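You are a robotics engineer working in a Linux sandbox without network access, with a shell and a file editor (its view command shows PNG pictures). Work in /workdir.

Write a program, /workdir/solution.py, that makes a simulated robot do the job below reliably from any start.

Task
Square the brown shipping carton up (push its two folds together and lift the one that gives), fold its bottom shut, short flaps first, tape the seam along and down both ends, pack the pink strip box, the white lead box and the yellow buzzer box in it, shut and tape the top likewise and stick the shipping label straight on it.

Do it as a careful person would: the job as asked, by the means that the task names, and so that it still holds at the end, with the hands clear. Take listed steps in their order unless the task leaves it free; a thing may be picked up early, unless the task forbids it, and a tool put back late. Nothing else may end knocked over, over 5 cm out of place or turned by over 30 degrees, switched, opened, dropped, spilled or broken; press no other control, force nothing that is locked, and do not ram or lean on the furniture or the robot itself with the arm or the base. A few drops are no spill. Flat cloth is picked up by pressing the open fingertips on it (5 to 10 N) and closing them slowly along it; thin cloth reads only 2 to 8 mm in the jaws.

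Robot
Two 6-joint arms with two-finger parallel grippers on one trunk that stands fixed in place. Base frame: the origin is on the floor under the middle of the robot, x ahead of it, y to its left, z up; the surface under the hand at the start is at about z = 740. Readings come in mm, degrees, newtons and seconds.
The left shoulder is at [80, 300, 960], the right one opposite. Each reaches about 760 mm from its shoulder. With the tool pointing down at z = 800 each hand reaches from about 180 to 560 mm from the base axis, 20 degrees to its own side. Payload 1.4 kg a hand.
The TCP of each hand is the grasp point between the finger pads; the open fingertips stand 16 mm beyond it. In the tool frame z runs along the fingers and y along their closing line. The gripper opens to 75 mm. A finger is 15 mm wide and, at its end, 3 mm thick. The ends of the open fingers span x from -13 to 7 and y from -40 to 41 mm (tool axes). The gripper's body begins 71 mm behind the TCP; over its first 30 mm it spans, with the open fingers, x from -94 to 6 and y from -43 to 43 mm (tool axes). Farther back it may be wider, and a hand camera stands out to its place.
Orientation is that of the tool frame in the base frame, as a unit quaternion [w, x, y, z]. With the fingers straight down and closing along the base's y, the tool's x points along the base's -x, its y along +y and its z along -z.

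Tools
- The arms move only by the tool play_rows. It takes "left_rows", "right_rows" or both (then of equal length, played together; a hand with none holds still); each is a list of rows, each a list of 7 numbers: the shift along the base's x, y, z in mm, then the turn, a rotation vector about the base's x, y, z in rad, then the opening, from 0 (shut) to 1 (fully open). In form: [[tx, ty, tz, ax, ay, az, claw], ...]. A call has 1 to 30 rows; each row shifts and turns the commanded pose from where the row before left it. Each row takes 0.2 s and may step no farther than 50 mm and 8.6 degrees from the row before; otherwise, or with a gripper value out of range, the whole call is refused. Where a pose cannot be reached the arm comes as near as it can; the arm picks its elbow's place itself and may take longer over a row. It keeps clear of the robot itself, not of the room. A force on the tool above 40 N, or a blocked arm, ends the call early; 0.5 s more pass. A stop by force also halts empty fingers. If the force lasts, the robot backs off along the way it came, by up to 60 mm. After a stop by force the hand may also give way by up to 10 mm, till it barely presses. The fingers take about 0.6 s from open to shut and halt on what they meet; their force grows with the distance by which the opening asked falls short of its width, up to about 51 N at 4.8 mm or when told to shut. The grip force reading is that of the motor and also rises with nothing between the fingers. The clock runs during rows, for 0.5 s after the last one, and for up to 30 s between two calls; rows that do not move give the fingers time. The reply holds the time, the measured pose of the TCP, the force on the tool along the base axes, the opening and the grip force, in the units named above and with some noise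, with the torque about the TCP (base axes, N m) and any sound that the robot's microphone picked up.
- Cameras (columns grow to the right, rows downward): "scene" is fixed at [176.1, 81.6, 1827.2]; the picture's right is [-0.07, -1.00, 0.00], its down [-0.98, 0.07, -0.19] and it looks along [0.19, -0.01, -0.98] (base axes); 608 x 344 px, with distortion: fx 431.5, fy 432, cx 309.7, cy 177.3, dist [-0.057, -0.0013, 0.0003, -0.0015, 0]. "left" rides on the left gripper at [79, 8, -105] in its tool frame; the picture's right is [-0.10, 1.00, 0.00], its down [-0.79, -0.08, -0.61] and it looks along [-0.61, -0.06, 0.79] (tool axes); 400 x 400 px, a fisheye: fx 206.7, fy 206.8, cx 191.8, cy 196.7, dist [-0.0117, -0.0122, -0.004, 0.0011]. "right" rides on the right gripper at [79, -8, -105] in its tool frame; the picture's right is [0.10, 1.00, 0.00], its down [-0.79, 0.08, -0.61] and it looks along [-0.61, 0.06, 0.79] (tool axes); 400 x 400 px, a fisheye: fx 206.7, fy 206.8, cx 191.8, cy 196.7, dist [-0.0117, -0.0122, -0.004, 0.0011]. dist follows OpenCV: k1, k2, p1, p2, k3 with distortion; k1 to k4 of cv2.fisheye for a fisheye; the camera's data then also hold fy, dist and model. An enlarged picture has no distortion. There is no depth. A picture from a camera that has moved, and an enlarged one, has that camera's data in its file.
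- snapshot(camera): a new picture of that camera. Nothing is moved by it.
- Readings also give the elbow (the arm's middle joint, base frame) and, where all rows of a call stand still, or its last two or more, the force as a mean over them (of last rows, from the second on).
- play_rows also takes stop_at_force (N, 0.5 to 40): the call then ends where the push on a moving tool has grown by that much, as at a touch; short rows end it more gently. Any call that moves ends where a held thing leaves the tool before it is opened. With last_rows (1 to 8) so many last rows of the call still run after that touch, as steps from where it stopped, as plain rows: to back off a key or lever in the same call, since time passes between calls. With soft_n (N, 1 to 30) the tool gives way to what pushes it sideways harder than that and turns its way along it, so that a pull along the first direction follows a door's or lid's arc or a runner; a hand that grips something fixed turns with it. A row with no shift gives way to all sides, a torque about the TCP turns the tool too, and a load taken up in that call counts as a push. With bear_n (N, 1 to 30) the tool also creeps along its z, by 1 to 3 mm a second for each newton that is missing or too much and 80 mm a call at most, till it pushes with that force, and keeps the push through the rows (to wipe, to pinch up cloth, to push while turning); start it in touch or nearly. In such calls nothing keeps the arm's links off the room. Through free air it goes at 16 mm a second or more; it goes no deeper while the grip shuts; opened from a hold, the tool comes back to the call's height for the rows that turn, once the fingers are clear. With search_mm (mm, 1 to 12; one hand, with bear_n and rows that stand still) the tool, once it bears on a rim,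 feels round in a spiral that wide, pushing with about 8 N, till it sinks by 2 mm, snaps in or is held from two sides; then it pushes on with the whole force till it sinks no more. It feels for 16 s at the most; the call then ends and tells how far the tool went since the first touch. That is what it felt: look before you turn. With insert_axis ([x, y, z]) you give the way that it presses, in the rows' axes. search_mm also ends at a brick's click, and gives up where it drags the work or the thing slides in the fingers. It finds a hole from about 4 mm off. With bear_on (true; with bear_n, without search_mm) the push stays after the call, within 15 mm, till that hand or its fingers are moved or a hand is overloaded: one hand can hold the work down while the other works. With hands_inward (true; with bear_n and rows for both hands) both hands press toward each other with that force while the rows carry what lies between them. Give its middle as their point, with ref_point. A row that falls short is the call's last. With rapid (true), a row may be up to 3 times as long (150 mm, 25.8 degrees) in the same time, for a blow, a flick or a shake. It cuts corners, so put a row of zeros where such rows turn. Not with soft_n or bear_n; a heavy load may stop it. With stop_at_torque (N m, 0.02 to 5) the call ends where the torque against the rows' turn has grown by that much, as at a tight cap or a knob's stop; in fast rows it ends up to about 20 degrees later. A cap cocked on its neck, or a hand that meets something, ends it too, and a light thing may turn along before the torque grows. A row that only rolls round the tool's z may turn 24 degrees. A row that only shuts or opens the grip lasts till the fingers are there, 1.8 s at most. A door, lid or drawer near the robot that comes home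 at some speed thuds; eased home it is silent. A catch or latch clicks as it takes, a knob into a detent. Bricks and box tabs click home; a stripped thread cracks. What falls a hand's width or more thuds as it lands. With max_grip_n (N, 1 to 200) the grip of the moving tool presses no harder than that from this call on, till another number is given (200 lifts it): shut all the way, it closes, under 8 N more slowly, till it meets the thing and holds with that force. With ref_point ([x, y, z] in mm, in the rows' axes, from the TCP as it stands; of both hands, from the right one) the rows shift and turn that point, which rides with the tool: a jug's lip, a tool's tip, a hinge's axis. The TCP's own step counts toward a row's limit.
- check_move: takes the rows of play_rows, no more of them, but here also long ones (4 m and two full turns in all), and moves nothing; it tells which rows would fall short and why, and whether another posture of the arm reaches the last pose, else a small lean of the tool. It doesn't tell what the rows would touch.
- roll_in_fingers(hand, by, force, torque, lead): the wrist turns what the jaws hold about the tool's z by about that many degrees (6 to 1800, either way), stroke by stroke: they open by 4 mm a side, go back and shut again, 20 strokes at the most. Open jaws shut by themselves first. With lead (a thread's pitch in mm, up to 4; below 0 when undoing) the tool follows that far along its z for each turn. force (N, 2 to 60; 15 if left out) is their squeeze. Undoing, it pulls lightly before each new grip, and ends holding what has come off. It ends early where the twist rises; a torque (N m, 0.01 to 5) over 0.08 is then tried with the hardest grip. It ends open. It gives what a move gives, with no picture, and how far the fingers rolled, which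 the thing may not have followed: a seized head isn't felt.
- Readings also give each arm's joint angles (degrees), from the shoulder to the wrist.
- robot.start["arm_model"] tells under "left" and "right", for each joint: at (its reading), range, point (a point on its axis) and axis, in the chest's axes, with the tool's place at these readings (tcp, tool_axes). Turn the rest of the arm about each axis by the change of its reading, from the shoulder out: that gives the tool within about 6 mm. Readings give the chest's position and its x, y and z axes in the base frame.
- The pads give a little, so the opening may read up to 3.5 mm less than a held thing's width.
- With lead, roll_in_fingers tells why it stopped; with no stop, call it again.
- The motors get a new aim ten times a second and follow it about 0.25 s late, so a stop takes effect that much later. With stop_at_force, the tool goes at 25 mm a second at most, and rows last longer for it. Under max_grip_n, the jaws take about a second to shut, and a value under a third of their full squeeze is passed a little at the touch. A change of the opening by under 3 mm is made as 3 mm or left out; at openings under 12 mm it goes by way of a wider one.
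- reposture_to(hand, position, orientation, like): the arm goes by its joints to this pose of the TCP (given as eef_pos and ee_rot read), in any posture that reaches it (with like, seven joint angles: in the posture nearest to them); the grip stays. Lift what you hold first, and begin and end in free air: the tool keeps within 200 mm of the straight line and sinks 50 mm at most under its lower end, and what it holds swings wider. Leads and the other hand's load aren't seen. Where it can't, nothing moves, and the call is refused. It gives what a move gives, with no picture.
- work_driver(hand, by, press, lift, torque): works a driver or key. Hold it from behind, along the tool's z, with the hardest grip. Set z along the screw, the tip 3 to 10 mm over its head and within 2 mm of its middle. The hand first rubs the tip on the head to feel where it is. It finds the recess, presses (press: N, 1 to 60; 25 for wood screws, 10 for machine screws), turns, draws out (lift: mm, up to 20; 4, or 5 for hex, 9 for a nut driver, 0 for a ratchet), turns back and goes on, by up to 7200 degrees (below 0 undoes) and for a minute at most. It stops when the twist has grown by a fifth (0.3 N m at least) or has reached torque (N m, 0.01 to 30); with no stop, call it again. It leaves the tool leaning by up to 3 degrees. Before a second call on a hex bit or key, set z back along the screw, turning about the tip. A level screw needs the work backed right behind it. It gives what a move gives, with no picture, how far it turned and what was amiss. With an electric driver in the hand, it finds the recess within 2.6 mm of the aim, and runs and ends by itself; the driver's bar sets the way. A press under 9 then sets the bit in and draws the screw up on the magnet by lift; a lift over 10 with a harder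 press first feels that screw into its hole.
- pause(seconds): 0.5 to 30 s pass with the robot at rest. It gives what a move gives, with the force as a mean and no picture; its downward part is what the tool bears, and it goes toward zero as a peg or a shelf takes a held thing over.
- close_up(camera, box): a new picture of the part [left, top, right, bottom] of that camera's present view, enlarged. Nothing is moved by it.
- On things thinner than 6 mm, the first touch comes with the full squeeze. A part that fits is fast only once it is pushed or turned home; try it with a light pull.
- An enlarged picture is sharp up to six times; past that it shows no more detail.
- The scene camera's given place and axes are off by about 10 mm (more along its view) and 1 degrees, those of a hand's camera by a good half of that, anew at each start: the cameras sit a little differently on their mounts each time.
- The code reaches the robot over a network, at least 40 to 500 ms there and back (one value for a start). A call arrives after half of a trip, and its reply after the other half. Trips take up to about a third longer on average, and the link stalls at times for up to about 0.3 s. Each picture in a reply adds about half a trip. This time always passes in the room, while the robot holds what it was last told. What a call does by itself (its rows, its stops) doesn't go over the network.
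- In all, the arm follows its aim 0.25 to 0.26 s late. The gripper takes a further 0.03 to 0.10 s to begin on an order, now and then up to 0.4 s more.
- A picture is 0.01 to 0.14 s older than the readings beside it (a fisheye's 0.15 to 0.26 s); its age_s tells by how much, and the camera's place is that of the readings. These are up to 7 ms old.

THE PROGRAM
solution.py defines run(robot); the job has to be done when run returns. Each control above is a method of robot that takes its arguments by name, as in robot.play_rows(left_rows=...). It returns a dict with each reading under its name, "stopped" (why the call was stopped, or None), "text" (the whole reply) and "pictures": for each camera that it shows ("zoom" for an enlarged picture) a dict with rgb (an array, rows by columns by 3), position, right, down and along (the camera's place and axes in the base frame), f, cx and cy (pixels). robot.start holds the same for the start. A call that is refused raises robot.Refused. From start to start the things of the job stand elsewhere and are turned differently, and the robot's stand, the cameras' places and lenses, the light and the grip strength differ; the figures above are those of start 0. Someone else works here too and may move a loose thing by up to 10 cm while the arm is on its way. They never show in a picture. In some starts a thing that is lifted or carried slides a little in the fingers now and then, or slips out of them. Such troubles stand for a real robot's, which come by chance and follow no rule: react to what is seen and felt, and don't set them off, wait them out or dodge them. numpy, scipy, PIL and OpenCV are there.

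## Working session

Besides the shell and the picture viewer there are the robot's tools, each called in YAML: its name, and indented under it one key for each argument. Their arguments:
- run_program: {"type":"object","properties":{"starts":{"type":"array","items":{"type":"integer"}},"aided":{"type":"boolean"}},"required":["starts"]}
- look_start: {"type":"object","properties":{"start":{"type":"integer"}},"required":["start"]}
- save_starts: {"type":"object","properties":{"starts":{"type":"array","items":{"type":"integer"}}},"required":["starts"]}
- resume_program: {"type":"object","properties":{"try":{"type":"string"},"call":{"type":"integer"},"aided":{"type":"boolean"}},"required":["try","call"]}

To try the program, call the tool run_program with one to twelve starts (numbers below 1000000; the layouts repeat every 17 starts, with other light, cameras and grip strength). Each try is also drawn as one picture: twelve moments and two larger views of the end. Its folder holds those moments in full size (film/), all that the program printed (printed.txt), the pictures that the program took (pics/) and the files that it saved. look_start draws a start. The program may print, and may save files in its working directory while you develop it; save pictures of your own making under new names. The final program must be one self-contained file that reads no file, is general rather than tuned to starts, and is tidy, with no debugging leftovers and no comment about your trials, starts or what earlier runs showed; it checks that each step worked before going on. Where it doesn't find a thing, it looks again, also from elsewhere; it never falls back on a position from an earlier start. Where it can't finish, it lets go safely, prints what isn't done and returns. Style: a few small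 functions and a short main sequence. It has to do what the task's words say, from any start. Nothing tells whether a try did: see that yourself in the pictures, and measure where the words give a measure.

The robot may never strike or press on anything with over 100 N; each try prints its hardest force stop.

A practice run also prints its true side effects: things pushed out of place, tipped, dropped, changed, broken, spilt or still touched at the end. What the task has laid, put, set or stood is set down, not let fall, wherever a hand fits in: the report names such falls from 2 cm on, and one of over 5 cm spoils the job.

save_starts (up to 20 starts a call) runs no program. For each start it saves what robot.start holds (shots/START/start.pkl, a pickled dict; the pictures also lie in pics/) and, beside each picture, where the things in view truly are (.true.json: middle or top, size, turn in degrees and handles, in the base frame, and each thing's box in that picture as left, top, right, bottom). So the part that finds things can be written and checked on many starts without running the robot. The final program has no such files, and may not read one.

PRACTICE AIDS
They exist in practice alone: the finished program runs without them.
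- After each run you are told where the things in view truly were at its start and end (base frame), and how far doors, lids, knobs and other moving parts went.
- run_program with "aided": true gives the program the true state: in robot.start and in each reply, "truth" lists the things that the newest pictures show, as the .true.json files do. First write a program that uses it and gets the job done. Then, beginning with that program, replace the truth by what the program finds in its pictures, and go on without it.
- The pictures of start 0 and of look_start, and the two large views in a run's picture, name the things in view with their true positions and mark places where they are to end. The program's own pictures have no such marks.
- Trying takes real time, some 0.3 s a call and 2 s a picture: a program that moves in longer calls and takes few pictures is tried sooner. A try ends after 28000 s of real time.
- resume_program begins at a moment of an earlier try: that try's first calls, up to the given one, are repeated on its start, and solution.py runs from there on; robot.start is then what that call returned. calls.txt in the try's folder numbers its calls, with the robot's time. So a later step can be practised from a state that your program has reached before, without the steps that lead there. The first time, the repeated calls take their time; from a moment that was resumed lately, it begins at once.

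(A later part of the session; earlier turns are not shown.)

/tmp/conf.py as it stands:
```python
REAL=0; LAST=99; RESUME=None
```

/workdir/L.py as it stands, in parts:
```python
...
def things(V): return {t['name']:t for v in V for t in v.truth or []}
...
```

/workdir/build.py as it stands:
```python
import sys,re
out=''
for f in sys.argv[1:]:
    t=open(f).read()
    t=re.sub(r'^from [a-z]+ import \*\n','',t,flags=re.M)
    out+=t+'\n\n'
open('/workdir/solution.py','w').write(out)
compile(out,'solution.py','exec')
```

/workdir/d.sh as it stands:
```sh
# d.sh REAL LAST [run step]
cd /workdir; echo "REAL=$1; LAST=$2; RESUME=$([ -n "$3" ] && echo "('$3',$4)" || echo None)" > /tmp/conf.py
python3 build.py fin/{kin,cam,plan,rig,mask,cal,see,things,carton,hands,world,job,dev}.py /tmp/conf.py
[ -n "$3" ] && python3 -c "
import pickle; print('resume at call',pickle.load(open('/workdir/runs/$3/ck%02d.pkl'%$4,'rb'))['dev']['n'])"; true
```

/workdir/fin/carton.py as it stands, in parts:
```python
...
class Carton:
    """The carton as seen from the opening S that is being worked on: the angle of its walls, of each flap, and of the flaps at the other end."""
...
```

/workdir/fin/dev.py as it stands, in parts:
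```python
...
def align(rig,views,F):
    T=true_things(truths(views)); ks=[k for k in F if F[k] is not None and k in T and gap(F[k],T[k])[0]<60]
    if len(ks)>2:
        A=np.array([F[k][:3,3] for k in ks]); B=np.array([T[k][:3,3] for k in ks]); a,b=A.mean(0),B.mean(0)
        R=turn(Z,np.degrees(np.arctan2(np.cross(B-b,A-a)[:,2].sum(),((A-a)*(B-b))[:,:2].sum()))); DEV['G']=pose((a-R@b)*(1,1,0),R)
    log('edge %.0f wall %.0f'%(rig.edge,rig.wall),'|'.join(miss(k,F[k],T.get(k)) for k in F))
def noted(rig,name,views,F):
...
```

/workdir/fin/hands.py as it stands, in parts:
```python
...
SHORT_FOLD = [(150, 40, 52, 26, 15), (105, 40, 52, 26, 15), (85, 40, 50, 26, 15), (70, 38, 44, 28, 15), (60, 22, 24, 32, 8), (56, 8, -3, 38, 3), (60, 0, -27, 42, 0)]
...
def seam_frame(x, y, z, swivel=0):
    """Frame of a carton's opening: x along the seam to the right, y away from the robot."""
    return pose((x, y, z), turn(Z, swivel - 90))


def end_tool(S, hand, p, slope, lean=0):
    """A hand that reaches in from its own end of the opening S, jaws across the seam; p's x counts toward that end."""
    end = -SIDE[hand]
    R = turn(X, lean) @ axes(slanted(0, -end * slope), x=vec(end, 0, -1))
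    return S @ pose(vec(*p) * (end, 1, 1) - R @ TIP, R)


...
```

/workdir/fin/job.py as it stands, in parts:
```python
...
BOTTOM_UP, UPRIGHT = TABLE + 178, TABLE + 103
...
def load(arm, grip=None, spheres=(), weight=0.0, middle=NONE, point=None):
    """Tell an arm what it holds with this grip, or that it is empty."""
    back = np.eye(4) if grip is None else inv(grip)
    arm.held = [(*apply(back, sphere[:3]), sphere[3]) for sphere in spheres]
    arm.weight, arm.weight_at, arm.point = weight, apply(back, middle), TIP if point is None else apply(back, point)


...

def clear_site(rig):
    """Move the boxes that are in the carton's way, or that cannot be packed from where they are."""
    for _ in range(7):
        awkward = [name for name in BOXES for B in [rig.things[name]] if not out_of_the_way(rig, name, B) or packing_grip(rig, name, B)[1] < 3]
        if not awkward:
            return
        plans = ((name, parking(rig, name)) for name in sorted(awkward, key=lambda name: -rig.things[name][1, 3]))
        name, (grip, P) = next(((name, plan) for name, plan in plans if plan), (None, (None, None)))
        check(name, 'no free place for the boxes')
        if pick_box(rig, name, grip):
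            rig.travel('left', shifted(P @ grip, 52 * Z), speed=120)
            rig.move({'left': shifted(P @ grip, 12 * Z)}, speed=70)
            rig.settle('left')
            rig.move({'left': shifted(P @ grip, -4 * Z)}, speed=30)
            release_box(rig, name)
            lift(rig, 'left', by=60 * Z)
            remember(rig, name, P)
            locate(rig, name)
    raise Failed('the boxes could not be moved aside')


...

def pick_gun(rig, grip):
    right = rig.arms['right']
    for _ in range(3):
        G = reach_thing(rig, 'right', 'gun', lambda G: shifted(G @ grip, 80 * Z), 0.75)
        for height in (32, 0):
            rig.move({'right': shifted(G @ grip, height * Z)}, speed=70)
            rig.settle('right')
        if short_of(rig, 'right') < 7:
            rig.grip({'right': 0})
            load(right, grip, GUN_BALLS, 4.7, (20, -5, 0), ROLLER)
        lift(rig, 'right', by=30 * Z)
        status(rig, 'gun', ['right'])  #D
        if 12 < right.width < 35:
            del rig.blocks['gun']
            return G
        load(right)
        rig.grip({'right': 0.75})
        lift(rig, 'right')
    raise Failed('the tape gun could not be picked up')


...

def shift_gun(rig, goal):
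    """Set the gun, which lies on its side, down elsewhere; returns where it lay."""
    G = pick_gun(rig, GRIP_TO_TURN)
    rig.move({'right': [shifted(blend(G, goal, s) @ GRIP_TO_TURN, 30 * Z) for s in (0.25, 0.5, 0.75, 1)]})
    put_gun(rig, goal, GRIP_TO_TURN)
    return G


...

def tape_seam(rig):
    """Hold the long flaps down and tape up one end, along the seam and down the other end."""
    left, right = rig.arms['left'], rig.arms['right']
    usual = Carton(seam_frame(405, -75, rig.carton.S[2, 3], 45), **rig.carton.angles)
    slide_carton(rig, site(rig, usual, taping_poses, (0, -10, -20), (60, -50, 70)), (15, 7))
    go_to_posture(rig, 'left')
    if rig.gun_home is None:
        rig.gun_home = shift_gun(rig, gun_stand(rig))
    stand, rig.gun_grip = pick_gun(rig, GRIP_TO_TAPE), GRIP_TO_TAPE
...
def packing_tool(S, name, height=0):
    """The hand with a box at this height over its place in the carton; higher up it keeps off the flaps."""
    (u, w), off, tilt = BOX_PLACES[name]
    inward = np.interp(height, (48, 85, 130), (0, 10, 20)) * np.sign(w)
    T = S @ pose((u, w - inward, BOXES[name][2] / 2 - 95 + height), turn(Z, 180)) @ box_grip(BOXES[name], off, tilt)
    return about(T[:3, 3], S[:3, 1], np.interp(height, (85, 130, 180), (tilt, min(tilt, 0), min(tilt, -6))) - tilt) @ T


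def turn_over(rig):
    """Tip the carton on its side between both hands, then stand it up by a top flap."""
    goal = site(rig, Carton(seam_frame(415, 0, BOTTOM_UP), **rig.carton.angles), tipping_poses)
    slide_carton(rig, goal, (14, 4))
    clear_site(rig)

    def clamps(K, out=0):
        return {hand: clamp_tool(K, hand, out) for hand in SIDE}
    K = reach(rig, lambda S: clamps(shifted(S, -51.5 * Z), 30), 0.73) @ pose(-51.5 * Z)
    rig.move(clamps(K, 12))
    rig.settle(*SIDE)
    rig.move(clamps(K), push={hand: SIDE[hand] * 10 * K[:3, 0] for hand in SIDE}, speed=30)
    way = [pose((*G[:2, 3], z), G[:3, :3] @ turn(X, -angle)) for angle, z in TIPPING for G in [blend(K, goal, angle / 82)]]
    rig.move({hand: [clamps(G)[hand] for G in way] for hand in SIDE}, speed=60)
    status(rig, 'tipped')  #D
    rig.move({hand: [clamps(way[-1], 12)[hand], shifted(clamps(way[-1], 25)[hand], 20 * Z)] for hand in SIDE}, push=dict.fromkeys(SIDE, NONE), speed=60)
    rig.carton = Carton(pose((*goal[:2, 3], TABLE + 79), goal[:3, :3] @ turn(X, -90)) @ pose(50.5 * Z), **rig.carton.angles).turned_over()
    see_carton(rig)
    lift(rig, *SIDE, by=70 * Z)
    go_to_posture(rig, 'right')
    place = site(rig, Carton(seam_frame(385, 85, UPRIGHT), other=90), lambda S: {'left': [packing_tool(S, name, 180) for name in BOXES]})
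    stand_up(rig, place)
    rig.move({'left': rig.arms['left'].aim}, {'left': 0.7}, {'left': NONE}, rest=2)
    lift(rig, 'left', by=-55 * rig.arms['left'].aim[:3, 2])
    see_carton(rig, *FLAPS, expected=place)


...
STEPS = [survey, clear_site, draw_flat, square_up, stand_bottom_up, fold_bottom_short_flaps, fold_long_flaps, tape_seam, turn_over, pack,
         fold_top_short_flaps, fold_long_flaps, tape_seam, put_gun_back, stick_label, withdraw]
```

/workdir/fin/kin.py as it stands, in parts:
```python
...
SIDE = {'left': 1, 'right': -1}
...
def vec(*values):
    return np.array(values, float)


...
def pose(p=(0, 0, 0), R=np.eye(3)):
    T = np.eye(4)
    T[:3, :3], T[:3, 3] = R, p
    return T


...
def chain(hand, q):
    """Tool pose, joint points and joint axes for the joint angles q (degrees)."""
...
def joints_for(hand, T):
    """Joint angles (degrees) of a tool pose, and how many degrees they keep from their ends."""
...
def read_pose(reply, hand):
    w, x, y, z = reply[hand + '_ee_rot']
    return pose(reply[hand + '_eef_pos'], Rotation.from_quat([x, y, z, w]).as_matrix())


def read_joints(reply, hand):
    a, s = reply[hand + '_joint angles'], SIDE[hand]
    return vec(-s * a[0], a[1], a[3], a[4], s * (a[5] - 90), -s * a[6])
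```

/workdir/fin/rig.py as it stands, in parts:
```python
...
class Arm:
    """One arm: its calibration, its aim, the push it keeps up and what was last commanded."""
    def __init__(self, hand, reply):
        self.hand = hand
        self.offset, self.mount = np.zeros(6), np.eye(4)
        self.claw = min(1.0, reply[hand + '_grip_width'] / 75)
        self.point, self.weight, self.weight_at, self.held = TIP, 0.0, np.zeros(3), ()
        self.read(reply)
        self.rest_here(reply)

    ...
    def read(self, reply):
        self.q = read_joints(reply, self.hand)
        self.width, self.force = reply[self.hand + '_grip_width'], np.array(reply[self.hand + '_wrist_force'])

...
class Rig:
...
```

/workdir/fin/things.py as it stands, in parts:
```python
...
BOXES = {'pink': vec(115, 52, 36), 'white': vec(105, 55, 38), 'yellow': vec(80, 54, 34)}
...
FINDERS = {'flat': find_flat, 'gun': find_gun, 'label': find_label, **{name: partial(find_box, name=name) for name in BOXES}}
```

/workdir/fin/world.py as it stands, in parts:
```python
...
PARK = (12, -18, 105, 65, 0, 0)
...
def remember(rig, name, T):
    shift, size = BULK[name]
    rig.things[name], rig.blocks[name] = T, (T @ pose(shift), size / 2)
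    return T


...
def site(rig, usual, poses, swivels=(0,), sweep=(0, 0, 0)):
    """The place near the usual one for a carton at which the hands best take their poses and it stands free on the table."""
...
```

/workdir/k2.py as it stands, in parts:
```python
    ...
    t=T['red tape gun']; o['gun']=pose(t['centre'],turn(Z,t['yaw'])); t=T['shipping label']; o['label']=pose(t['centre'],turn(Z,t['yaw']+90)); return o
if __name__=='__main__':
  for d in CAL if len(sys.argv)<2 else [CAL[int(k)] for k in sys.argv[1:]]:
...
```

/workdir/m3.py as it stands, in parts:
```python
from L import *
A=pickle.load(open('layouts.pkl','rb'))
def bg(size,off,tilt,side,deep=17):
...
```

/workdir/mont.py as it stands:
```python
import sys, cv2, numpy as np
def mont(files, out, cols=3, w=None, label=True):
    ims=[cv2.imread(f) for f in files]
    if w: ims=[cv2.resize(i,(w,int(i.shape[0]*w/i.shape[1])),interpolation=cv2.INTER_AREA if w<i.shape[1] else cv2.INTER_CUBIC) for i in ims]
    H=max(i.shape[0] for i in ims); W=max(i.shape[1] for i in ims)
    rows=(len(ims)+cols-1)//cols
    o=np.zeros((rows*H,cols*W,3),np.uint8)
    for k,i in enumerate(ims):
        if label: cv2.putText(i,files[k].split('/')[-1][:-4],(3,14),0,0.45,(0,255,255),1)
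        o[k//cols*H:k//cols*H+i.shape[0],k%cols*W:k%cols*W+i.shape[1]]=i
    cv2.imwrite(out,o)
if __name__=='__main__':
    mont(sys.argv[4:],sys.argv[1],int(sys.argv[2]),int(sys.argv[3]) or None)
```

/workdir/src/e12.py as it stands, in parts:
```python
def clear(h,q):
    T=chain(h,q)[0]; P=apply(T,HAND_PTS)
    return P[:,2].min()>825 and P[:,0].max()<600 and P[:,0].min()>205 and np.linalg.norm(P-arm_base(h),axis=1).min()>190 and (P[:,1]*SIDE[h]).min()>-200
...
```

```bash
cd /workdir; cat fin/mask.py; grep -n "def " fin/cal.py; sed -n '/^def calibrate/,$p' fin/cal.py; ls runs | tail -5; cat show.sh
```

```text
from rig import *

FINGER_HULL = np.array([(7, 0, 16), (-13, 0, 16), (7, 4, 16), (-13, 4, 16), (7, 34, -58), (7, 0, -62), (-80, 0, -62), (-80, 34, -58)])
CUBE = np.array([(x, y, z) for x in (-1, 1) for y in (-1, 1) for z in (-1, 1)], float)


def arm_hulls(arm):
    """Corner points of convex pieces that cover an arm."""
    T = arm.at()
    points = chain(arm.hand, joints_for(arm.hand, T)[0])[1]
    hand = [(FINGER_HULL + (0, arm.width / 2, 0)) * (1, s, 1) for s in (1, -1)]
    hand += [CUBE * (51, 66, 25) + (-43, 0, -85), CUBE * (36, 36, 48) + (-44, 0, -155)]
    stalk = [CUBE * (50, 9, 9) + (30, 0, -120), CUBE * 16 + (79, 8 * SIDE[arm.hand], -105)]
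    links = [np.vstack([a + 30 * CUBE, b + 30 * CUBE]) for a, b in zip(points[1:4], points[2:5])]
    return [apply(T, p) for p in hand], [apply(T, p) for p in stalk] + links


def paint(view, mask, corners, value=1):
    """Fill the picture of a convex body."""
    px = view.project(np.vstack([a + (corners - a) * s for a in corners for s in (0, 0.25, 0.5)]))
    px = px[np.isfinite(px).all(1)].clip(-3000, 3000)
    if len(px) > 2:
        cv2.fillConvexPoly(mask, cv2.convexHull(px.round().astype(np.int32)), value)
    return mask


def open_part(view):
    """The part of a picture that the robot's own arms leave free."""
    mask = np.zeros(view.rgb.shape[:2], np.uint8)
    for hand, arm in view.arms.items():
        near, far = arm_hulls(arm)
        for corners in near + ([] if hand == view.camera else far):
            paint(view, mask, corners)
    if view.model == 'fisheye':
        rows, columns = np.indices(mask.shape)
        mask[(np.hypot(columns - view.c[0], rows - view.c[1]) > view.f[0]) | (rows > 330)] = 1
    return 1 - cv2.dilate(mask, np.ones((5, 5), np.uint8))


def resample(view, image, points, outside=0):
    """The values of a picture-sized array at a grid of points in space."""
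    px = np.nan_to_num(view.project(points), nan=-9).clip(-9, 9999).astype(np.float32)
    return cv2.remap(image, px[..., 0], px[..., 1], cv2.INTER_LINEAR, borderValue=outside)


def lattice(F, half, step):
    """A grid of points in the x-y plane of the frame F; columns follow x and rows y."""
    xs, ys = (np.arange(-h, h + step / 2, step) for h in half)
    return F[:3, 3] + xs[None, :, None] * F[:3, 0] + ys[:, None, None] * F[:3, 1]
7:def features(view, F, half, step=1.5):
24:def match_marks(views):
44:def set_errors(rig, views, errors):
56:def refine(misses, x, likely, scale, rounds=2):
66:def meet(origins, rays, group, weight):
75:def calibrate(rig, views):
81:    def rays(errors, *marks):
85:    def pair_misses(errors, pairs):
def calibrate(rig, views):
    """Find the errors of the joints and cameras from marks seen in several views; returns the marks' places."""
    owner, sight, pairs = match_marks(views)
    scene = np.array([view.camera == 'scene' for view in views])[owner]
    pairs = pairs[~scene[pairs].all(1)]

    def rays(errors, *marks):
        T = set_errors(rig, views, errors)
        return [(T[owner[k], :3, 3], (T[owner[k], :3, :3] @ sight[k, :, None])[..., 0]) for k in marks]

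    def pair_misses(errors, pairs):
        (p, a), (q, b) = rays(errors, *pairs.T)
        m, n = np.cross(units(q - p), a), np.cross(units(q - p), b)
        return 207 * (m * b).sum(1) / np.sqrt((m * m).sum(1) + (n * n).sum(1) + 1e-4)
    errors = np.zeros(len(LIKELY_ERROR))
    for scale in (8, 3, 1):
        errors = refine(lambda e: pair_misses(e, pairs[::1 + len(pairs) // 6000]), errors, LIKELY_ERROR, scale)
    for limit in (2.0, 1.2):
        links = pairs[np.abs(pair_misses(errors, pairs)) < limit]
        group = connected_components(coo_matrix((np.ones(len(links)), links.T), shape=(len(owner),) * 2), directed=False)[1]
        marks, weight, keep = np.arange(len(owner)), np.full(len(owner), 1e-5), np.ones(len(owner), bool)
        for most in (30, 8, 4, 2 * limit, 2 * limit):
            keep &= np.bincount(group, keep)[group] >= 3
            marks, weight, group = marks[keep], weight[keep], np.unique(group[keep], return_inverse=True)[1]
            for _ in range(2):
                points, miss, length = meet(*rays(errors, marks)[0], group, weight)
                miss = np.linalg.norm(miss, axis=1)
                weight = np.minimum(length, 500) ** -2 / (1 + (3 * miss / most) ** 2)
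            keep = (miss < most) & (length < np.where(scene[marks], 2500, 900))
        errors = refine(lambda e: meet(*rays(e, marks)[0], group, weight)[1].ravel(), errors, LIKELY_ERROR, 0.6)
    points, miss, _ = meet(*rays(errors, marks)[0], group, weight)
    log('cal', len(owner), len(pairs), len(marks), 'scene', scene[marks].sum(), 'rms %.2f' % np.sqrt((miss ** 2).sum(1).mean()), np.bincount(owner[marks]))  #D
    log(np.array2string(errors, precision=2))  #D
    return points[np.bincount(group) >= 4]
099_start11
099_start12
099_start14
099_start4
099_start6
#!/bin/bash
# show.sh cols width [run]
R=${3:-$(ls -d /workdir/runs/* | tail -1)}
rm -f /workdir/pics/m.png; python3 /workdir/mont.py /workdir/pics/m.png $1 $2 $R/s[0-9]*.png 2>/dev/null
cat $R/log.txt
```

```bash
cd /workdir; cat > dry.py <<'EOF'
import os,sys
os.environ['MODS']='kin cam plan rig mask cal see things carton hands world job'
os.environ['OMP_NUM_THREADS']='1'
exec(open('/workdir/L.py').read())
import traceback
np.set_printoptions(precision=0,suppress=True,linewidth=200)
LAY=pickle.load(open('layouts.pkl','rb'))
OUT=[]
def log(*a): OUT.append(' '.join(str(x) for x in a))
def status(*a,**k): pass
def noted(*a): pass
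def gunlog(*a): pass
def boxlog(*a): pass
def labellog(*a): pass
class Fake:
    def __init__(s):
        s.T={h:chain(h,vec(*PARK)*(SIDE[h],1,1,1,SIDE[h],SIDE[h]))[0] for h in SIDE}; s.w=dict.fromkeys(SIDE,75.); s.t=0; s.n=0; s.start=s.rep(); s.rig=None
    def rep(s):
        r={'stopped':None,'text':'','time':s.t}
        for h,T in s.T.items():
            q=joints_for(h,T)[0]; e=SIDE[h]; x,y,z,w=Rotation.from_matrix(T[:3,:3]).as_quat()
            r.update({h+'_eef_pos':T[:3,3],h+'_ee_rot':[w,x,y,z],h+'_grip_width':s.w[h],h+'_wrist_force':[0,0,0],h+'_joint angles':[-e*q[0],q[1],0,q[2],q[3],90+e*q[4],-e*q[5]]})
        return r
    def play_rows(s,left_rows=None,right_rows=None,**o):
        s.n+=1
        for h,rows in (('left',left_rows),('right',right_rows)):
            for r in rows or []:
                s.T[h]=pose(s.T[h][:3,3]+r[:3],cv2.Rodrigues(np.array(r[3:6]))[0]@s.T[h][:3,:3]); s.w[h]=75*r[6]
            if rows and s.w[h]==0:
                f=sys._getframe(); st=[]
                while f: st.append(f); f=f.f_back
                names=[f.f_code.co_name for f in st]
                if 'pick_gun' in names or (h=='right' and ('tape_seam' in names or 'shift_gun' in names)): s.w[h]=20
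                elif h=='left' and ('pack' in names or 'clear_site' in names): s.w[h]=53
                else: s.w[h]=3
        s.t+=0.7+0.2*len(left_rows or right_rows); return s.rep()
    def pause(s,seconds): s.t+=seconds; return s.rep()
Rig.settle=lambda *a,**k:None
def short_of(*a): return 0
Arm.effort=lambda s,q,p: np.zeros(6)
Arm.strain=lambda s: np.zeros(6)
def locate(rig,name): return remember(rig,name,rig.things[name])
def glance(*a): return []
def fit_carton(rig,views,guess,loose): return guess
def one(n):
    OUT.clear(); rig=Rig(Fake()); l=LAY[n]; tb=l['table']
    rig.edge=(tb[:3,3]-tb[:3,1]*tb[1,3])[0]; rig.wall=(tb[:3,3]+tb[:3,0]*(400-tb[0,3]))[1]
    rig.blocks={'wall':(pose((0,rig.wall+500,1000)),(2000,500,1000)),'leaflet':(l['foot']@pose((100,0,130)),vec(100,235,180))}
    for k in FINDERS: remember(rig,k,l[k])
    log('#### layout',n,'edge %.0f wall %.0f'%(rig.edge,rig.wall),'foot',l['foot'][:2,3])
    for k,step in enumerate(STEPS):
        if k==0: continue
        t=time.process_time(); m=len(OUT)
        try: step(rig)
        except Failed as e: log('FAILED',e); k=-1
        except Exception: log(traceback.format_exc()[-700:]); k=-1
        if len(OUT)>m: OUT.insert(m,'= %s cpu %.0f t %.0f'%(step.__name__,time.process_time()-t,rig.robot.t))
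        if k<0: break
    log('end t %.0f calls %d'%(rig.robot.t,rig.robot.n))
    o=[x for i,x in enumerate(OUT) if not(i and x[:12]==OUT[i-1][:12] and x[0] in 'UT')]
    print('\n'.join(o),flush=True)
if __name__=='__main__':
    for n in sys.argv[1:]: one(int(n))
EOF
time python3 dry.py 0
```

```text
#### layout 0 edge 209 wall 654 foot [610. 146.]
= clear_site cpu 0 t 6
parking pink (0, 0, 0, 0) 10 (460, 370, 180) 10
Traceback (most recent call last):
  File "/workdir/dry.py", line 54, in one
    try: step(rig)
         ~~~~^^^^^
  File "/workdir/fin/job.py", line 108, in clear_site
    if pick_box(rig, name, grip):
       ~~~~~~~~^^^^^^^^^^^^^^^^^
  File "/workdir/fin/job.py", line 51, in pick_box
    load(left, grip, box_balls(name), 1.5)
    ~~~~^^^^^^^^^^^^^^^^^^^^^^^^^^^^^^^^^^
TypeError: load() takes 1 positional argument but 4 were given

end t 6 calls 4
real	0m0.998s
user	0m0.569s
sys	0m0.118s
```

```bash
cd /workdir; sed -i 's/\bload(arm/carry(arm/; s/\bload(left/carry(left/g; s/\bload(right/carry(right/g' fin/job.py; grep -n "load(" fin/job.py; time python3 dry.py 0
```

```text
#### layout 0 edge 209 wall 654 foot [610. 146.]
= clear_site cpu 0 t 15
parking pink (0, 0, 0, 0) 10 (460, 370, 180) 10
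= draw_flat cpu 1 t 27
site (0, 0, 8) worth 3
= stand_bottom_up cpu 0 t 88
site (0, 0, 0) worth 10
= fold_long_flaps cpu 0 t 169
site (0, 0, 0) worth 10
= tape_seam cpu 1 t 302
site (-30, 20, 0) worth 10
gun stand (0, -40, 60) 10
= turn_over cpu 1 t 358
site (0, 0, 0) worth 10
site (0, 0, 0) worth 10
= fold_top_short_flaps cpu 0 t 457
UNREACHABLE left [462. 241. 912.] (array([ 11.,  44.,  77.,  87., -66., 119.]), np.float64(-1.1951584262577342))
= fold_long_flaps cpu 0 t 505
site (10, -20, -5) worth 10
= tape_seam cpu 1 t 626
site (-20, 20, 0) worth 10
= stick_label cpu 0 t 707
label grip (10, 38) 10
site (0, 0, 0) worth 10
end t 712 calls 356
real	0m7.003s
user	0m6.908s
sys	0m0.040s
```

```bash
cd /workdir; (python3 dry.py 1 2 3 4 5 6 7 8 > /tmp/a.txt &  python3 dry.py 9 10 11 12 13 14 15 16 > /tmp/b.txt; wait); cat /tmp/a.txt /tmp/b.txt | grep -v "worth 10$" | grep -v "^= .*cpu [0-4] " | sed 's/np.float64//; s/array//' | cut -c1-130
```

```text
#### layout 1 edge 279 wall 607 foot [745. -14.]
parking yellow (0, 0, 0, 0) 10 (520, 400, 180) 10
parking pink (180, 0, 0, 0) 10 (400, 505, 0) 10
site (-30, -60, -8) worth 2
UNREACHABLE left [241.  84. 917.] (([-68., -32., 176., -31.,  17.,  65.]), (-1.3290681962945712))
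gun stand (0, 0, 40) 10
UNREACHABLE left [462. 241. 912.] (([ 11.,  44.,  77.,  87., -66., 119.]), (-1.1951584262577342))
label grip (0, 30) 10
end t 732 calls 369
#### layout 2 edge 311 wall 505 foot [779. -44.]
parking white (180, 0, -20, 0) 10 (580, 400, 80) 10
parking pink (180, 0, 0, 0) 10 (420, 400, 0) 10
parking yellow (180, -20, -50, 0) 6 (480, 310, 0) 10
site (-10, 20, 0) worth 1
gun stand (-60, 40, 20) 10
UNREACHABLE right [ 549. -575.  838.] (([-32.,  77.,  14.,  74.,  20., -51.]), (-2.230000000000045))
UNREACHABLE left [482. 261. 912.] (([ 13.,  51.,  64.,  96., -65., 124.]), (-7.79099480861305))
UNREACHABLE right [ 568. -586.  793.] (([-32.,  82.,  14.,  69.,  20., -51.]), (-12.975317087343875))
label grip (0, 30) 8.165689240228275
end t 741 calls 376
#### layout 3 edge 315 wall 609 foot [768. 100.]
parking yellow (180, 0, -30, 0) 10 (600, 400, 0) 10
parking pink (0, 0, 0, 0) 10 (480, 505, 180) 10
site (-10, 20, 0) worth 1
gun stand (0, 0, 30) 10
UNREACHABLE left [482. 261. 912.] (([ 13.,  51.,  64.,  96., -65., 124.]), (-7.79099480861305))
label grip (0, 30) 10
end t 727 calls 365
#### layout 4 edge 229 wall 562 foot [673. -47.]
parking white (180, 0, 0, 0) 10 (460, 400, 320) 10
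parking pink (0, 0, 0, 0) 10 (320, 400, 180) 10
parking yellow (0, 0, 0, 0) 10 (560, 355, 80) 10
site (-50, -40, 0) worth 3
gun stand (0, -40, 30) 10
UNREACHABLE left [462. 241. 912.] (([ 11.,  44.,  77.,  87., -66., 119.]), (-1.1951584262577342))
label grip (0, 38) 10
end t 750 calls 381
#### layout 5 edge 225 wall 456 foot [ 625. -112.]
parking white (0, 0, 0, 0) 10 (420, 370, 180) 10
parking yellow (0, 0, -30, 0) 10 (620, 370, 180) 10
parking pink (180, 0, 0, 0) 10 (300, 355, 80) 10
gun stand (-40, 0, 20) 10
UNREACHABLE left [462. 241. 912.] (([ 11.,  44.,  77.,  87., -66., 119.]), (-1.1951584262577342))
label grip (0, 30) 10
end t 755 calls 382
#### layout 6 edge 277 wall 558 foot [724. -22.]
parking white (180, 0, 0, 0) 10 (440, 400, 340) 10
parking pink (180, 0, 0, 0) 10 (360, 325, 0) 10
parking yellow (180, 0, -40, 0) 10 (620, 430, 0) 10
gun stand (-40, -20, 20) 10
UNREACHABLE left [462. 241. 912.] (([ 11.,  44.,  77.,  87., -66., 119.]), (-1.1951584262577342))
label grip (0, 30) 10
end t 742 calls 381
#### layout 7 edge 169 wall 563 foot [633.  -8.]
parking pink (180, 0, 0, 0) 10 (420, 400, 0) 10
parking white (0, 0, 10, 0) 10 (260, 400, 180) 10
parking yellow (180, 20, 30, -12) 10 (560, 400, 260) 10
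gun stand (0, 0, 20) 10
UNREACHABLE left [462. 241. 912.] (([ 11.,  44.,  77.,  87., -66., 119.]), (-1.1951584262577342))
label grip (0, 30) 10
end t 751 calls 381
#### layout 8 edge 269 wall 515 foot [637. -54.]
parking white (180, 0, 0, 0) 10 (480, 400, 120) 10
parking yellow (180, 20, -30, 12) 10 (620, 400, 0) 10
parking pink (180, 0, 0, 0) 10 (380, 340, 0) 10
UNREACHABLE left [453. -48. 815.] (([-42.,  79.,  14.,  77.,   0.,  -0.]), (-2.2300000000000004))
gun stand (-40, 0, 30) 10
UNREACHABLE left [462. 241. 912.] (([ 11.,  44.,  77.,  87., -66., 119.]), (-1.1951584262577342))
label grip (-10, 30) 10
end t 748 calls 383
#### layout 9 edge 135 wall 556 foot [480.  33.]
parking white (0, 0, 0, 0) 10 (240, 400, 140) 10
parking pink (180, 0, 0, 0) 10 (340, 460, 0) 10
site (-50, -60, 0) worth 6
gun stand (0, 0, 0) 10
UNREACHABLE left [442. 241. 912.] (([ 12.,  40.,  84.,  85., -66., 120.]), (-2.4566012753372632))
site (-30, -60, -10) worth 8
label grip (0, 30) 10
end t 724 calls 364
#### layout 10 edge 272 wall 611 foot [658.  55.]
parking pink (180, 0, 0, 0) 10 (500, 445, 320) 10
gun stand (-20, 0, 20) 10
UNREACHABLE left [462. 241. 912.] (([ 11.,  44.,  77.,  87., -66., 119.]), (-1.1951584262577342))
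label grip (0, 30) 10
end t 711 calls 359
#### layout 11 edge 173 wall 551 foot [612. -23.]
parking white (180, 0, 10, 0) 10 (260, 400, 0) 10
parking pink (0, 0, 0, 0) 10 (440, 400, 180) 10
parking yellow (0, 0, 0, 0) 10 (560, 400, 80) 10
site (-50, -60, 0) worth 7
gun stand (-20, -20, 20) 10
UNREACHABLE left [462. 241. 912.] (([ 11.,  44.,  77.,  87., -66., 119.]), (-1.1951584262577342))
label grip (0, 30) 10
end t 750 calls 380
#### layout 12 edge 224 wall 562 foot [699.  52.]
parking white (180, 0, 0, 0) 10 (440, 400, 340) 10
parking pink (0, 0, 0, 0) 10 (300, 400, 180) 10
parking yellow (180, 0, -30, 0) 10 (620, 400, 0) 10
gun stand (0, 0, 40) 10
UNREACHABLE left [462. 241. 912.] (([ 11.,  44.,  77.,  87., -66., 119.]), (-1.1951584262577342))
label grip (0, 30) 10
end t 741 calls 380
#### layout 13 edge 129 wall 511 foot [572. -17.]
parking white (0, 0, 0, 0) 10 (240, 400, 140) 10
parking pink (180, 0, 0, 0) 10 (380, 400, 0) 10
parking yellow (180, 0, 0, 0) 10 (500, 400, 0) 10
gun stand (-20, 0, 10) 10
UNREACHABLE left [462. 241. 912.] (([ 11.,  44.,  77.,  87., -66., 119.]), (-1.1951584262577342))
label grip (0, 46) 4.752894452272699
end t 746 calls 383
#### layout 14 edge 178 wall 517 foot [627. -68.]
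parking white (180, 0, 0, 0) 10 (380, 400, 0) 10
parking yellow (0, 0, 0, 0) 10 (340, 310, 180) 10
parking pink (0, 0, -50, 0) 10 (540, 400, 160) 10
gun stand (-20, 0, 20) 10
UNREACHABLE left [462. 241. 912.] (([ 11.,  44.,  77.,  87., -66., 119.]), (-1.1951584262577342))
label grip (0, 30) 10
end t 755 calls 382
#### layout 15 edge 133 wall 598 foot [588.   3.]
parking pink (0, 0, 0, 0) 10 (360, 475, 180) 10
site (-80, -20, 0) worth -1
UNREACHABLE left [198.  93. 904.] (([-91., -28., 176., -26.,  45.,  49.]), (-0.9649487242343753))
gun stand (-20, -20, 20) 10
UNREACHABLE left [462. 241. 912.] (([ 11.,  44.,  77.,  87., -66., 119.]), (-1.1951584262577342))
label grip (30, 30) 10
UNREACHABLE right [ 370. -147.  925.] (([  7.,  48.,  70.,  94.,  51., -38.]), (-6.121613062652472))
UNREACHABLE right [ 368. -171.  942.] (([  5.,  40.,  74.,  91.,  46., -34.]), (-2.761325470044426))
end t 726 calls 360
#### layout 16 edge 132 wall 460 foot [570. -87.]
parking white (180, 0, 0, 0) 10 (400, 370, 0) 10
parking yellow (180, 0, 0, 0) 10 (520, 370, 0) 10
parking pink (180, 0, 10, 0) 10 (260, 370, 320) 10
UNREACHABLE left [ 356. -133.  819.] (([-56.,  79.,  14.,  78.,  -0.,  -0.]), (-2.230000000000045))
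gun stand (0, -20, 0) 10
UNREACHABLE left [462. 241. 912.] (([ 11.,  44.,  77.,  87., -66., 119.]), (-1.1951584262577342))
label grip (0, 30) 10
end t 773 calls 404
```

```bash
cd /workdir; python3 - <<'EOF'
import re
s=open('fin/job.py').read()
s=s.replace("""    place = site(rig, Carton(seam_frame(385, 85, UPRIGHT), other=90), lambda S: {'left': [packing_tool(S, name, 180) for name in BOXES]})
""","""    place = site(rig, Carton(seam_frame(385, 45, UPRIGHT), other=90), packing_poses)
""")
s=s.replace("""def turn_over(rig):""","""def packing_poses(S):
    folding = {hand: [end_tool(S, hand, SHORT_FOLD[0][:3], *SHORT_FOLD[0][3:])] for hand in SIDE}
    return {**folding, 'left': folding['left'] + [packing_tool(S, name, 180) for name in BOXES]}


def turn_over(rig):""")
open('fin/job.py','w').write(s)
EOF
python3 dry.py 0 2 9 | sed 's/np.float64//; s/array//' | cut -c1-130 | grep -A3 "turn_over\|UNRE"; bash d.sh 0 99
```

```text
= turn_over cpu 1 t 358
site (0, 0, 0) worth 10
site (-10, 0, 0) worth 10
= fold_long_flaps cpu 0 t 504
--
UNREACHABLE right [ 549. -575.  838.] (([-32.,  77.,  14.,  74.,  20., -51.]), (-2.230000000000045))
= turn_over cpu 1 t 392
site (0, 0, 0) worth 10
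site (10, 20, 0) worth 9
= fold_long_flaps cpu 0 t 534
--
UNREACHABLE right [ 568. -586.  793.] (([-32.,  82.,  14.,  69.,  20., -51.]), (-12.975317087343875))
= stick_label cpu 1 t 735
label grip (0, 30) 8.165689240228275
site (0, 0, 0) worth 10
--
= turn_over cpu 1 t 378
site (-40, 0, 0) worth 10
site (-10, 0, 0) worth 10
= fold_long_flaps cpu 1 t 525
```

run_program:
  starts: [0,1,4,7]
  aided: true

```text
start 0: the program ran to its end; ended at 249 s after 189 calls; force stops 0; side effects: none; picture: runs/100_start0/film.png
truly, at the start (base frame, mm): pink strip box middle [420.0, 270.0, 758.0], turned 171.0 degrees; brown shipping carton inside top [348.0, 84.0, 818.0], turned -87.0 degrees; white lead box middle [317.0, 406.0, 759.0], turned -175.0 degrees; yellow buzzer box middle [477.0, 471.0, 757.0], turned 65.0 degrees; shipping label middle [613.0, -229.0, 815.0], turned -101.0 degrees; brown shipping carton back bottom flap middle [311.0, -68.0, 751.0], turned to 0.0 degrees (shut 90.0, open 0.0); brown shipping carton front bottom flap middle [303.0, 81.0, 742.0], turned to 0.0 degrees (shut 90.0, open 0.0); brown shipping carton left bottom flap middle [306.0, 117.0, 748.0], turned to 0.0 degrees (shut 90.0, open 0.0); brown shipping carton back wall middle [400.0, -64.0, 751.0], turned to 178.0 degrees (shut 90.0, open 0.0); brown shipping carton left wall middle [390.0, 121.0, 748.0], turned to 2.0 degrees (shut 90.0, open 0.0); brown shipping carton back top flap middle [489.0, -59.0, 751.0], turned to 0.0 degrees (shut 90.0, open 0.0); brown shipping carton front top flap middle [481.0, 91.0, 742.0], turned to 0.0 degrees (shut 90.0, open 0.0); brown shipping carton left top flap middle [475.0, 126.0, 748.0], turned to 0.0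 degrees (shut 90.0, open 0.0)
truly, at the end (base frame, mm): brown shipping carton middle [458.0, 212.0, 866.0], turned -125.0 degrees; pink strip box middle [462.0, 370.0, 758.0], turned -176.0 degrees; brown shipping carton inside top [521.0, 168.0, 911.0], turned -125.0 degrees; white lead box middle [317.0, 406.0, 759.0], turned -175.0 degrees; yellow buzzer box middle [477.0, 471.0, 757.0], turned 65.0 degrees; shipping label middle [613.0, -229.0, 815.0], turned -101.0 degrees; brown shipping carton front bottom flap middle [458.0, 212.0, 955.0], turned to 0.7 degrees (shut 90.0, open 0.0); brown shipping carton right bottom flap middle [413.0, 47.0, 951.0], turned to 0.0 degrees (shut 90.0, open 0.0); brown shipping carton right wall middle [413.0, 47.0, 866.0], turned to 48.6 degrees (shut 90.0, open 0.0); brown shipping carton left bottom flap middle [542.0, 229.0, 951.0], turned to 0.1 degrees (shut 90.0, open 0.0); brown shipping carton back bottom flap middle [497.0, 64.0, 955.0], turned to 0.0 degrees (shut 90.0, open 0.0); brown shipping carton left wall middle [542.0, 229.0, 866.0], turned to 48.6 degrees (shut 90.0, open 0.0); brown shipping carton back wall middle [497.0, 64.0, 866.0], turned to 131.4 degrees (shut 90.0, open 0.0); brown shipping carton right top flap middle [413.0, 47.0, 782.0], turned to -0.0 degrees (shut 90.0, open 0.0); brown shipping carton front top flap middle [459.0, 212.0, 778.0], turned to 1.2 degrees (shut 90.0, open 0.0); brown shipping carton back top flap middle [497.0, 64.0, 778.0], turned to -0.1 degrees (shut 90.0, open 0.0)
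truly, parts that move: brown shipping carton back bottom flap turns from 90 (shut) to 0 (open) degrees: 0 at the start, 0 to 0 on the way, 0 at the end; brown shipping carton front bottom flap turns from 90 (shut) to 0 (open) degrees: 0 at the start, 0 to 0.7 on the way, 0.7 at the end; brown shipping carton left bottom flap turns from 90 (shut) to 0 (open) degrees: 0 at the start, 0 to 0.1 on the way, 0.1 at the end; brown shipping carton back wall turns from 90 (shut) to 0 (open) degrees: 178 at the start, 91.5 to 178 on the way, 131.4 at the end; brown shipping carton left wall turns from 90 (shut) to 0 (open) degrees: 2 at the start, 2 to 88.5 on the way, 48.6 at the end; brown shipping carton back top flap turns from 90 (shut) to 0 (open) degrees: 0 at the start, -0.1 to 0 on the way, -0.1 at the end; brown shipping carton front top flap turns from 90 (shut) to 0 (open) degrees: 0 at the start, 0 to 1.2 on the way, 1.2 at the end; brown shipping carton left top flap turns from 90 (shut) to 0 (open) degrees: 0 at the start, 0 to 0 on the way, -0 at the end

start 1: the program ran to its end; ended at 276 s after 239 calls; force stops 1, the hardest at 40 N; side effects: none; picture: runs/100_start1/film.png
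truly, at the start (base frame, mm): pink strip box middle [407.0, 228.0, 758.0], turned -69.0 degrees; brown shipping carton inside top [370.0, 24.0, 818.0], turned -85.0 degrees; white lead box middle [398.0, 392.0, 759.0], turned -108.0 degrees; yellow buzzer box middle [522.0, 283.0, 757.0], turned -89.0 degrees; shipping label middle [536.0, -283.0, 815.0], turned -85.0 degrees; brown shipping carton back bottom flap middle [338.0, -129.0, 751.0], turned to 0.0 degrees (shut 90.0, open 0.0); brown shipping carton left bottom flap middle [327.0, 56.0, 748.0], turned to 0.0 degrees (shut 90.0, open 0.0); brown shipping carton left wall middle [412.0, 63.0, 748.0], turned to 2.0 degrees (shut 90.0, open 0.0); brown shipping carton front bottom flap middle [326.0, 21.0, 742.0], turned to 0.0 degrees (shut 90.0, open 0.0); brown shipping carton back wall middle [426.0, -122.0, 751.0], turned to 178.0 degrees (shut 90.0, open 0.0); brown shipping carton left top flap middle [496.0, 69.0, 748.0], turned to 0.0 degrees (shut 90.0, open 0.0); brown shipping carton front top flap middle [503.0, 35.0, 742.0], turned to 0.0 degrees (shut 90.0, open 0.0); brown shipping carton back top flap middle [515.0, -115.0, 751.0], turned to 0.0 degrees (shut 90.0, open 0.0); label feeder middle [562.0, -281.0, 777.0], turned -85.0 degrees
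truly, at the end (base frame, mm): brown shipping carton middle [378.0, 21.0, 742.0], turned -84.0 degrees; pink strip box middle [390.0, 508.0, 758.0], turned 1.0 degrees; brown shipping carton inside top [334.0, 17.0, 818.0], turned -84.0 degrees; white lead box middle [398.0, 392.0, 759.0], turned -108.0 degrees; yellow buzzer box middle [514.0, 404.0, 757.0], turned 1.0 degrees; shipping label middle [536.0, -283.0, 815.0], turned -85.0 degrees; brown shipping carton left wall middle [374.0, 56.0, 748.0], turned to 2.0 degrees (shut 90.0, open 0.0); brown shipping carton left top flap middle [459.0, 66.0, 748.0], turned to 0.0 degrees (shut 90.0, open 0.0); brown shipping carton left bottom flap middle [290.0, 47.0, 748.0], turned to 0.0 degrees (shut 90.0, open 0.0); brown shipping carton front top flap middle [466.0, 31.0, 742.0], turned to 0.0 degrees (shut 90.0, open 0.0); brown shipping carton front bottom flap middle [290.0, 12.0, 742.0], turned to 0.1 degrees (shut 90.0, open 0.0); brown shipping carton back wall middle [395.0, -128.0, 751.0], turned to 178.0 degrees (shut 90.0, open 0.0); brown shipping carton back bottom flap middle [306.0, -137.0, 751.0], turned to 0.0 degrees (shut 90.0, open 0.0); brown shipping carton back top flap middle [483.0, -118.0, 751.0], turned to 0.4 degrees (shut 90.0, open 0.0); label feeder middle [562.0, -281.0, 777.0], turned -85.0 degrees; red tape gun middle [537.0, -466.0, 769.0], turned 0.0 degrees
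truly, parts that move: brown shipping carton back bottom flap turns from 90 (shut) to 0 (open) degrees: 0 at the start, 0 to 0 on the way, 0 at the end; brown shipping carton left bottom flap turns from 90 (shut) to 0 (open) degrees: 0 at the start, 0 to 0 on the way, 0 at the end; brown shipping carton left wall turns from 90 (shut) to 0 (open) degrees: 2 at the start, 2 to 2 on the way, 2 at the end; brown shipping carton front bottom flap turns from 90 (shut) to 0 (open) degrees: 0 at the start, 0 to 0.1 on the way, 0.1 at the end; brown shipping carton back wall turns from 90 (shut) to 0 (open) degrees: 178 at the start, 178 to 178 on the way, 178 at the end; brown shipping carton left top flap turns from 90 (shut) to 0 (open) degrees: 0 at the start, 0 to 0 on the way, 0 at the end; brown shipping carton front top flap turns from 90 (shut) to 0 (open) degrees: 0 at the start, 0 to 0 on the way, 0 at the end; brown shipping carton back top flap turns from 90 (shut) to 0 (open) degrees: 0 at the start, 0 to 0.4 on the way, 0.4 at the end

start 4: the program ran to its end; ended at 390 s after 234 calls; force stops 0; side effects: none; picture: runs/100_start4/film.png
truly, at the start (base frame, mm): brown shipping carton middle [352.0, -39.0, 742.0], turned -93.0 degrees; pink strip box middle [332.0, 260.0, 758.0], turned -99.0 degrees; brown shipping carton inside top [307.0, -36.0, 818.0], turned -93.0 degrees; white lead box middle [472.0, 308.0, 759.0], turned -8.0 degrees; yellow buzzer box middle [512.0, 147.0, 757.0], turned 146.0 degrees; shipping label middle [500.0, -328.0, 815.0], turned -99.0 degrees; brown shipping carton back wall middle [343.0, -189.0, 751.0], turned to 178.0 degrees (shut 90.0, open 0.0); brown shipping carton back bottom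 flap middle [254.0, -184.0, 751.0], turned to 0.0 degrees (shut 90.0, open 0.0); brown shipping carton front bottom flap middle [263.0, -34.0, 742.0], turned to 0.0 degrees (shut 90.0, open 0.0); brown shipping carton left wall middle [354.0, -4.0, 748.0], turned to 2.0 degrees (shut 90.0, open 0.0); brown shipping carton left bottom flap middle [269.0, 1.0, 748.0], turned to 0.0 degrees (shut 90.0, open 0.0); brown shipping carton back top flap middle [432.0, -194.0, 751.0], turned to 0.0 degrees (shut 90.0, open 0.0); brown shipping carton front top flap middle [440.0, -44.0, 742.0], turned to 0.0 degrees (shut 90.0, open 0.0); brown shipping carton left top flap middle [438.0, -9.0, 748.0], turned to 0.0 degrees (shut 90.0, open 0.0); label feeder middle [525.0, -332.0, 777.0], turned -99.0 degrees
truly, at the end (base frame, mm): brown shipping carton middle [402.0, 95.0, 742.0], turned -92.0 degrees; pink strip box middle [321.0, 404.0, 758.0], turned 2.0 degrees; brown shipping carton inside top [357.0, 97.0, 818.0], turned -92.0 degrees; white lead box middle [465.0, 406.0, 759.0], turned 121.0 degrees; yellow buzzer box middle [542.0, 468.0, 757.0], turned -179.0 degrees; shipping label middle [500.0, -328.0, 815.0], turned -99.0 degrees; brown shipping carton back wall middle [397.0, -26.0, 833.0], turned to 144.2 degrees (shut 90.0, open 0.0); brown shipping carton back bottom flap middle [308.0, -23.0, 833.0], turned to 0.0 degrees (shut 90.0, open 0.0); brown shipping carton left wall middle [404.0, 145.0, 789.0], turned to 35.8 degrees (shut 90.0, open 0.0); brown shipping carton left bottom flap middle [319.0, 149.0, 789.0], turned to 0.1 degrees (shut 90.0, open 0.0); brown shipping carton back top flap middle [486.0, -30.0, 833.0], turned to 0.2 degrees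 (shut 90.0, open 0.0); brown shipping carton right bottom flap middle [310.0, -73.0, 786.0], turned to -0.0 degrees (shut 90.0, open 0.0); brown shipping carton right wall middle [395.0, -77.0, 786.0], turned to 35.8 degrees (shut 90.0, open 0.0); brown shipping carton left top flap middle [489.0, 142.0, 789.0], turned to 0.1 degrees (shut 90.0, open 0.0); brown shipping carton front bottom flap middle [313.0, 98.0, 742.0], turned to 0.9 degrees (shut 90.0, open 0.0); brown shipping carton right top flap middle [480.0, -80.0, 786.0], turned to -0.1 degrees (shut 90.0, open 0.0)
truly, parts that move: brown shipping carton back wall turns from 90 (shut) to 0 (open) degrees: 178 at the start, 92.1 to 178 on the way, 144.2 at the end; brown shipping carton back bottom flap turns from 90 (shut) to 0 (open) degrees: 0 at the start, 0 to 0 on the way, 0 at the end; brown shipping carton front bottom flap turns from 90 (shut) to 0 (open) degrees: 0 at the start, 0 to 0.9 on the way, 0.9 at the end; brown shipping carton left wall turns from 90 (shut) to 0 (open) degrees: 2 at the start, 2 to 87.9 on the way, 35.8 at the end; brown shipping carton left bottom flap turns from 90 (shut) to 0 (open) degrees: 0 at the start, 0 to 0.1 on the way, 0.1 at the end; brown shipping carton back top flap turns from 90 (shut) to 0 (open) degrees: 0 at the start, 0 to 0.2 on the way, 0.2 at the end; brown shipping carton front top flap turns from 90 (shut) to 0 (open) degrees: 0 at the start, 0 to 0.1 on the way, 0.1 at the end; brown shipping carton left top flap turns from 90 (shut) to 0 (open) degrees: 0 at the start, 0 to 0.1 on the way, 0.1 at the end

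start 7: the program ran to its end; ended at 367 s after 270 calls; force stops 0; side effects: none; picture: runs/100_start7/film.png
truly, at the start (base frame, mm): brown shipping carton middle [300.0, 84.0, 742.0], turned -70.0 degrees; pink strip box middle [428.0, 331.0, 758.0], turned -49.0 degrees; brown shipping carton inside top [259.0, 68.0, 818.0], turned -70.0 degrees; white lead box middle [260.0, 283.0, 759.0], turned -154.0 degrees; yellow buzzer box middle [570.0, -63.0, 757.0], turned -151.0 degrees; shipping label middle [524.0, -335.0, 815.0], turned -85.0 degrees; brown shipping carton left top flap middle [368.0, 146.0, 748.0], turned to 0.0 degrees (shut 90.0, open 0.0); brown shipping carton left wall middle [288.0, 116.0, 748.0], turned to 2.0 degrees (shut 90.0, open 0.0); brown shipping carton front top flap middle [384.0, 114.0, 742.0], turned to 0.0 degrees (shut 90.0, open 0.0); red tape gun middle [381.0, -492.0, 769.0], turned 3.0 degrees; brown shipping carton left bottom flap middle [209.0, 87.0, 748.0], turned to 0.0 degrees (shut 90.0, open 0.0); brown shipping carton front bottom flap middle [217.0, 53.0, 742.0], turned to 0.0 degrees (shut 90.0, open 0.0); brown shipping carton back top flap middle [436.0, -26.0, 751.0], turned to 0.0 degrees (shut 90.0, open 0.0); brown shipping carton back wall middle [353.0, -57.0, 751.0], turned to 178.0 degrees (shut 90.0, open 0.0); label feeder middle [550.0, -333.0, 777.0], turned -85.0 degrees; brown shipping carton back bottom flap middle [269.0, -88.0, 751.0], turned to 0.0 degrees (shut 90.0, open 0.0)
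truly, at the end (base frame, mm): brown shipping carton middle [353.0, -64.0, 742.0], turned -87.0 degrees; pink strip box middle [426.0, 400.0, 758.0], turned -1.0 degrees; brown shipping carton inside top [308.0, -66.0, 818.0], turned -87.0 degrees; white lead box middle [261.0, 397.0, 759.0], turned 179.0 degrees; yellow buzzer box middle [564.0, 398.0, 757.0], turned -100.0 degrees; shipping label middle [524.0, -335.0, 815.0], turned -85.0 degrees; brown shipping carton left wall middle [351.0, -29.0, 748.0], turned to 2.0 degrees (shut 90.0, open 0.0); brown shipping carton left bottom flap middle [266.0, -33.0, 748.0], turned to 0.1 degrees (shut 90.0, open 0.0); brown shipping carton left top flap middle [436.0, -24.0, 748.0], turned to 0.1 degrees (shut 90.0, open 0.0); brown shipping carton front bottom flap middle [264.0, -68.0, 742.0], turned to 0.1 degrees (shut 90.0, open 0.0); brown shipping carton front top flap middle [442.0, -59.0, 742.0], turned to 0.1 degrees (shut 90.0, open 0.0); brown shipping carton back wall middle [361.0, -214.0, 751.0], turned to 178.0 degrees (shut 90.0, open 0.0); brown shipping carton back bottom flap middle [272.0, -218.0, 751.0], turned to 0.1 degrees (shut 90.0, open 0.0); brown shipping carton back top flap middle [449.0, -209.0, 751.0], turned to 0.1 degrees (shut 90.0, open 0.0); label feeder middle [550.0, -333.0, 777.0], turned -85.0 degrees; red tape gun middle [381.0, -492.0, 769.0], turned 3.0 degrees
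truly, parts that move: brown shipping carton left top flap turns from 90 (shut) to 0 (open) degrees: 0 at the start, 0 to 0.1 on the way, 0.1 at the end; brown shipping carton left wall turns from 90 (shut) to 0 (open) degrees: 2 at the start, 2 to 2 on the way, 2 at the end; brown shipping carton front top flap turns from 90 (shut) to 0 (open) degrees: 0 at the start, 0 to 0.2 on the way, 0.1 at the end; brown shipping carton left bottom flap turns from 90 (shut) to 0 (open) degrees: 0 at the start, 0 to 0.1 on the way, 0.1 at the end; brown shipping carton front bottom flap turns from 90 (shut) to 0 (open) degrees: 0 at the start, 0 to 0.2 on the way, 0.1 at the end; brown shipping carton back top flap turns from 90 (shut) to 0 (open) degrees: 0 at the start, 0 to 0.1 on the way, 0.1 at the end; brown shipping carton back wall turns from 90 (shut) to 0 (open) degrees: 178 at the start, 178 to 178 on the way, 178 at the end; brown shipping carton back bottom flap turns from 90 (shut) to 0 (open) degrees: 0 at the start, 0 to 0.1 on the way, 0.1 at the end
```

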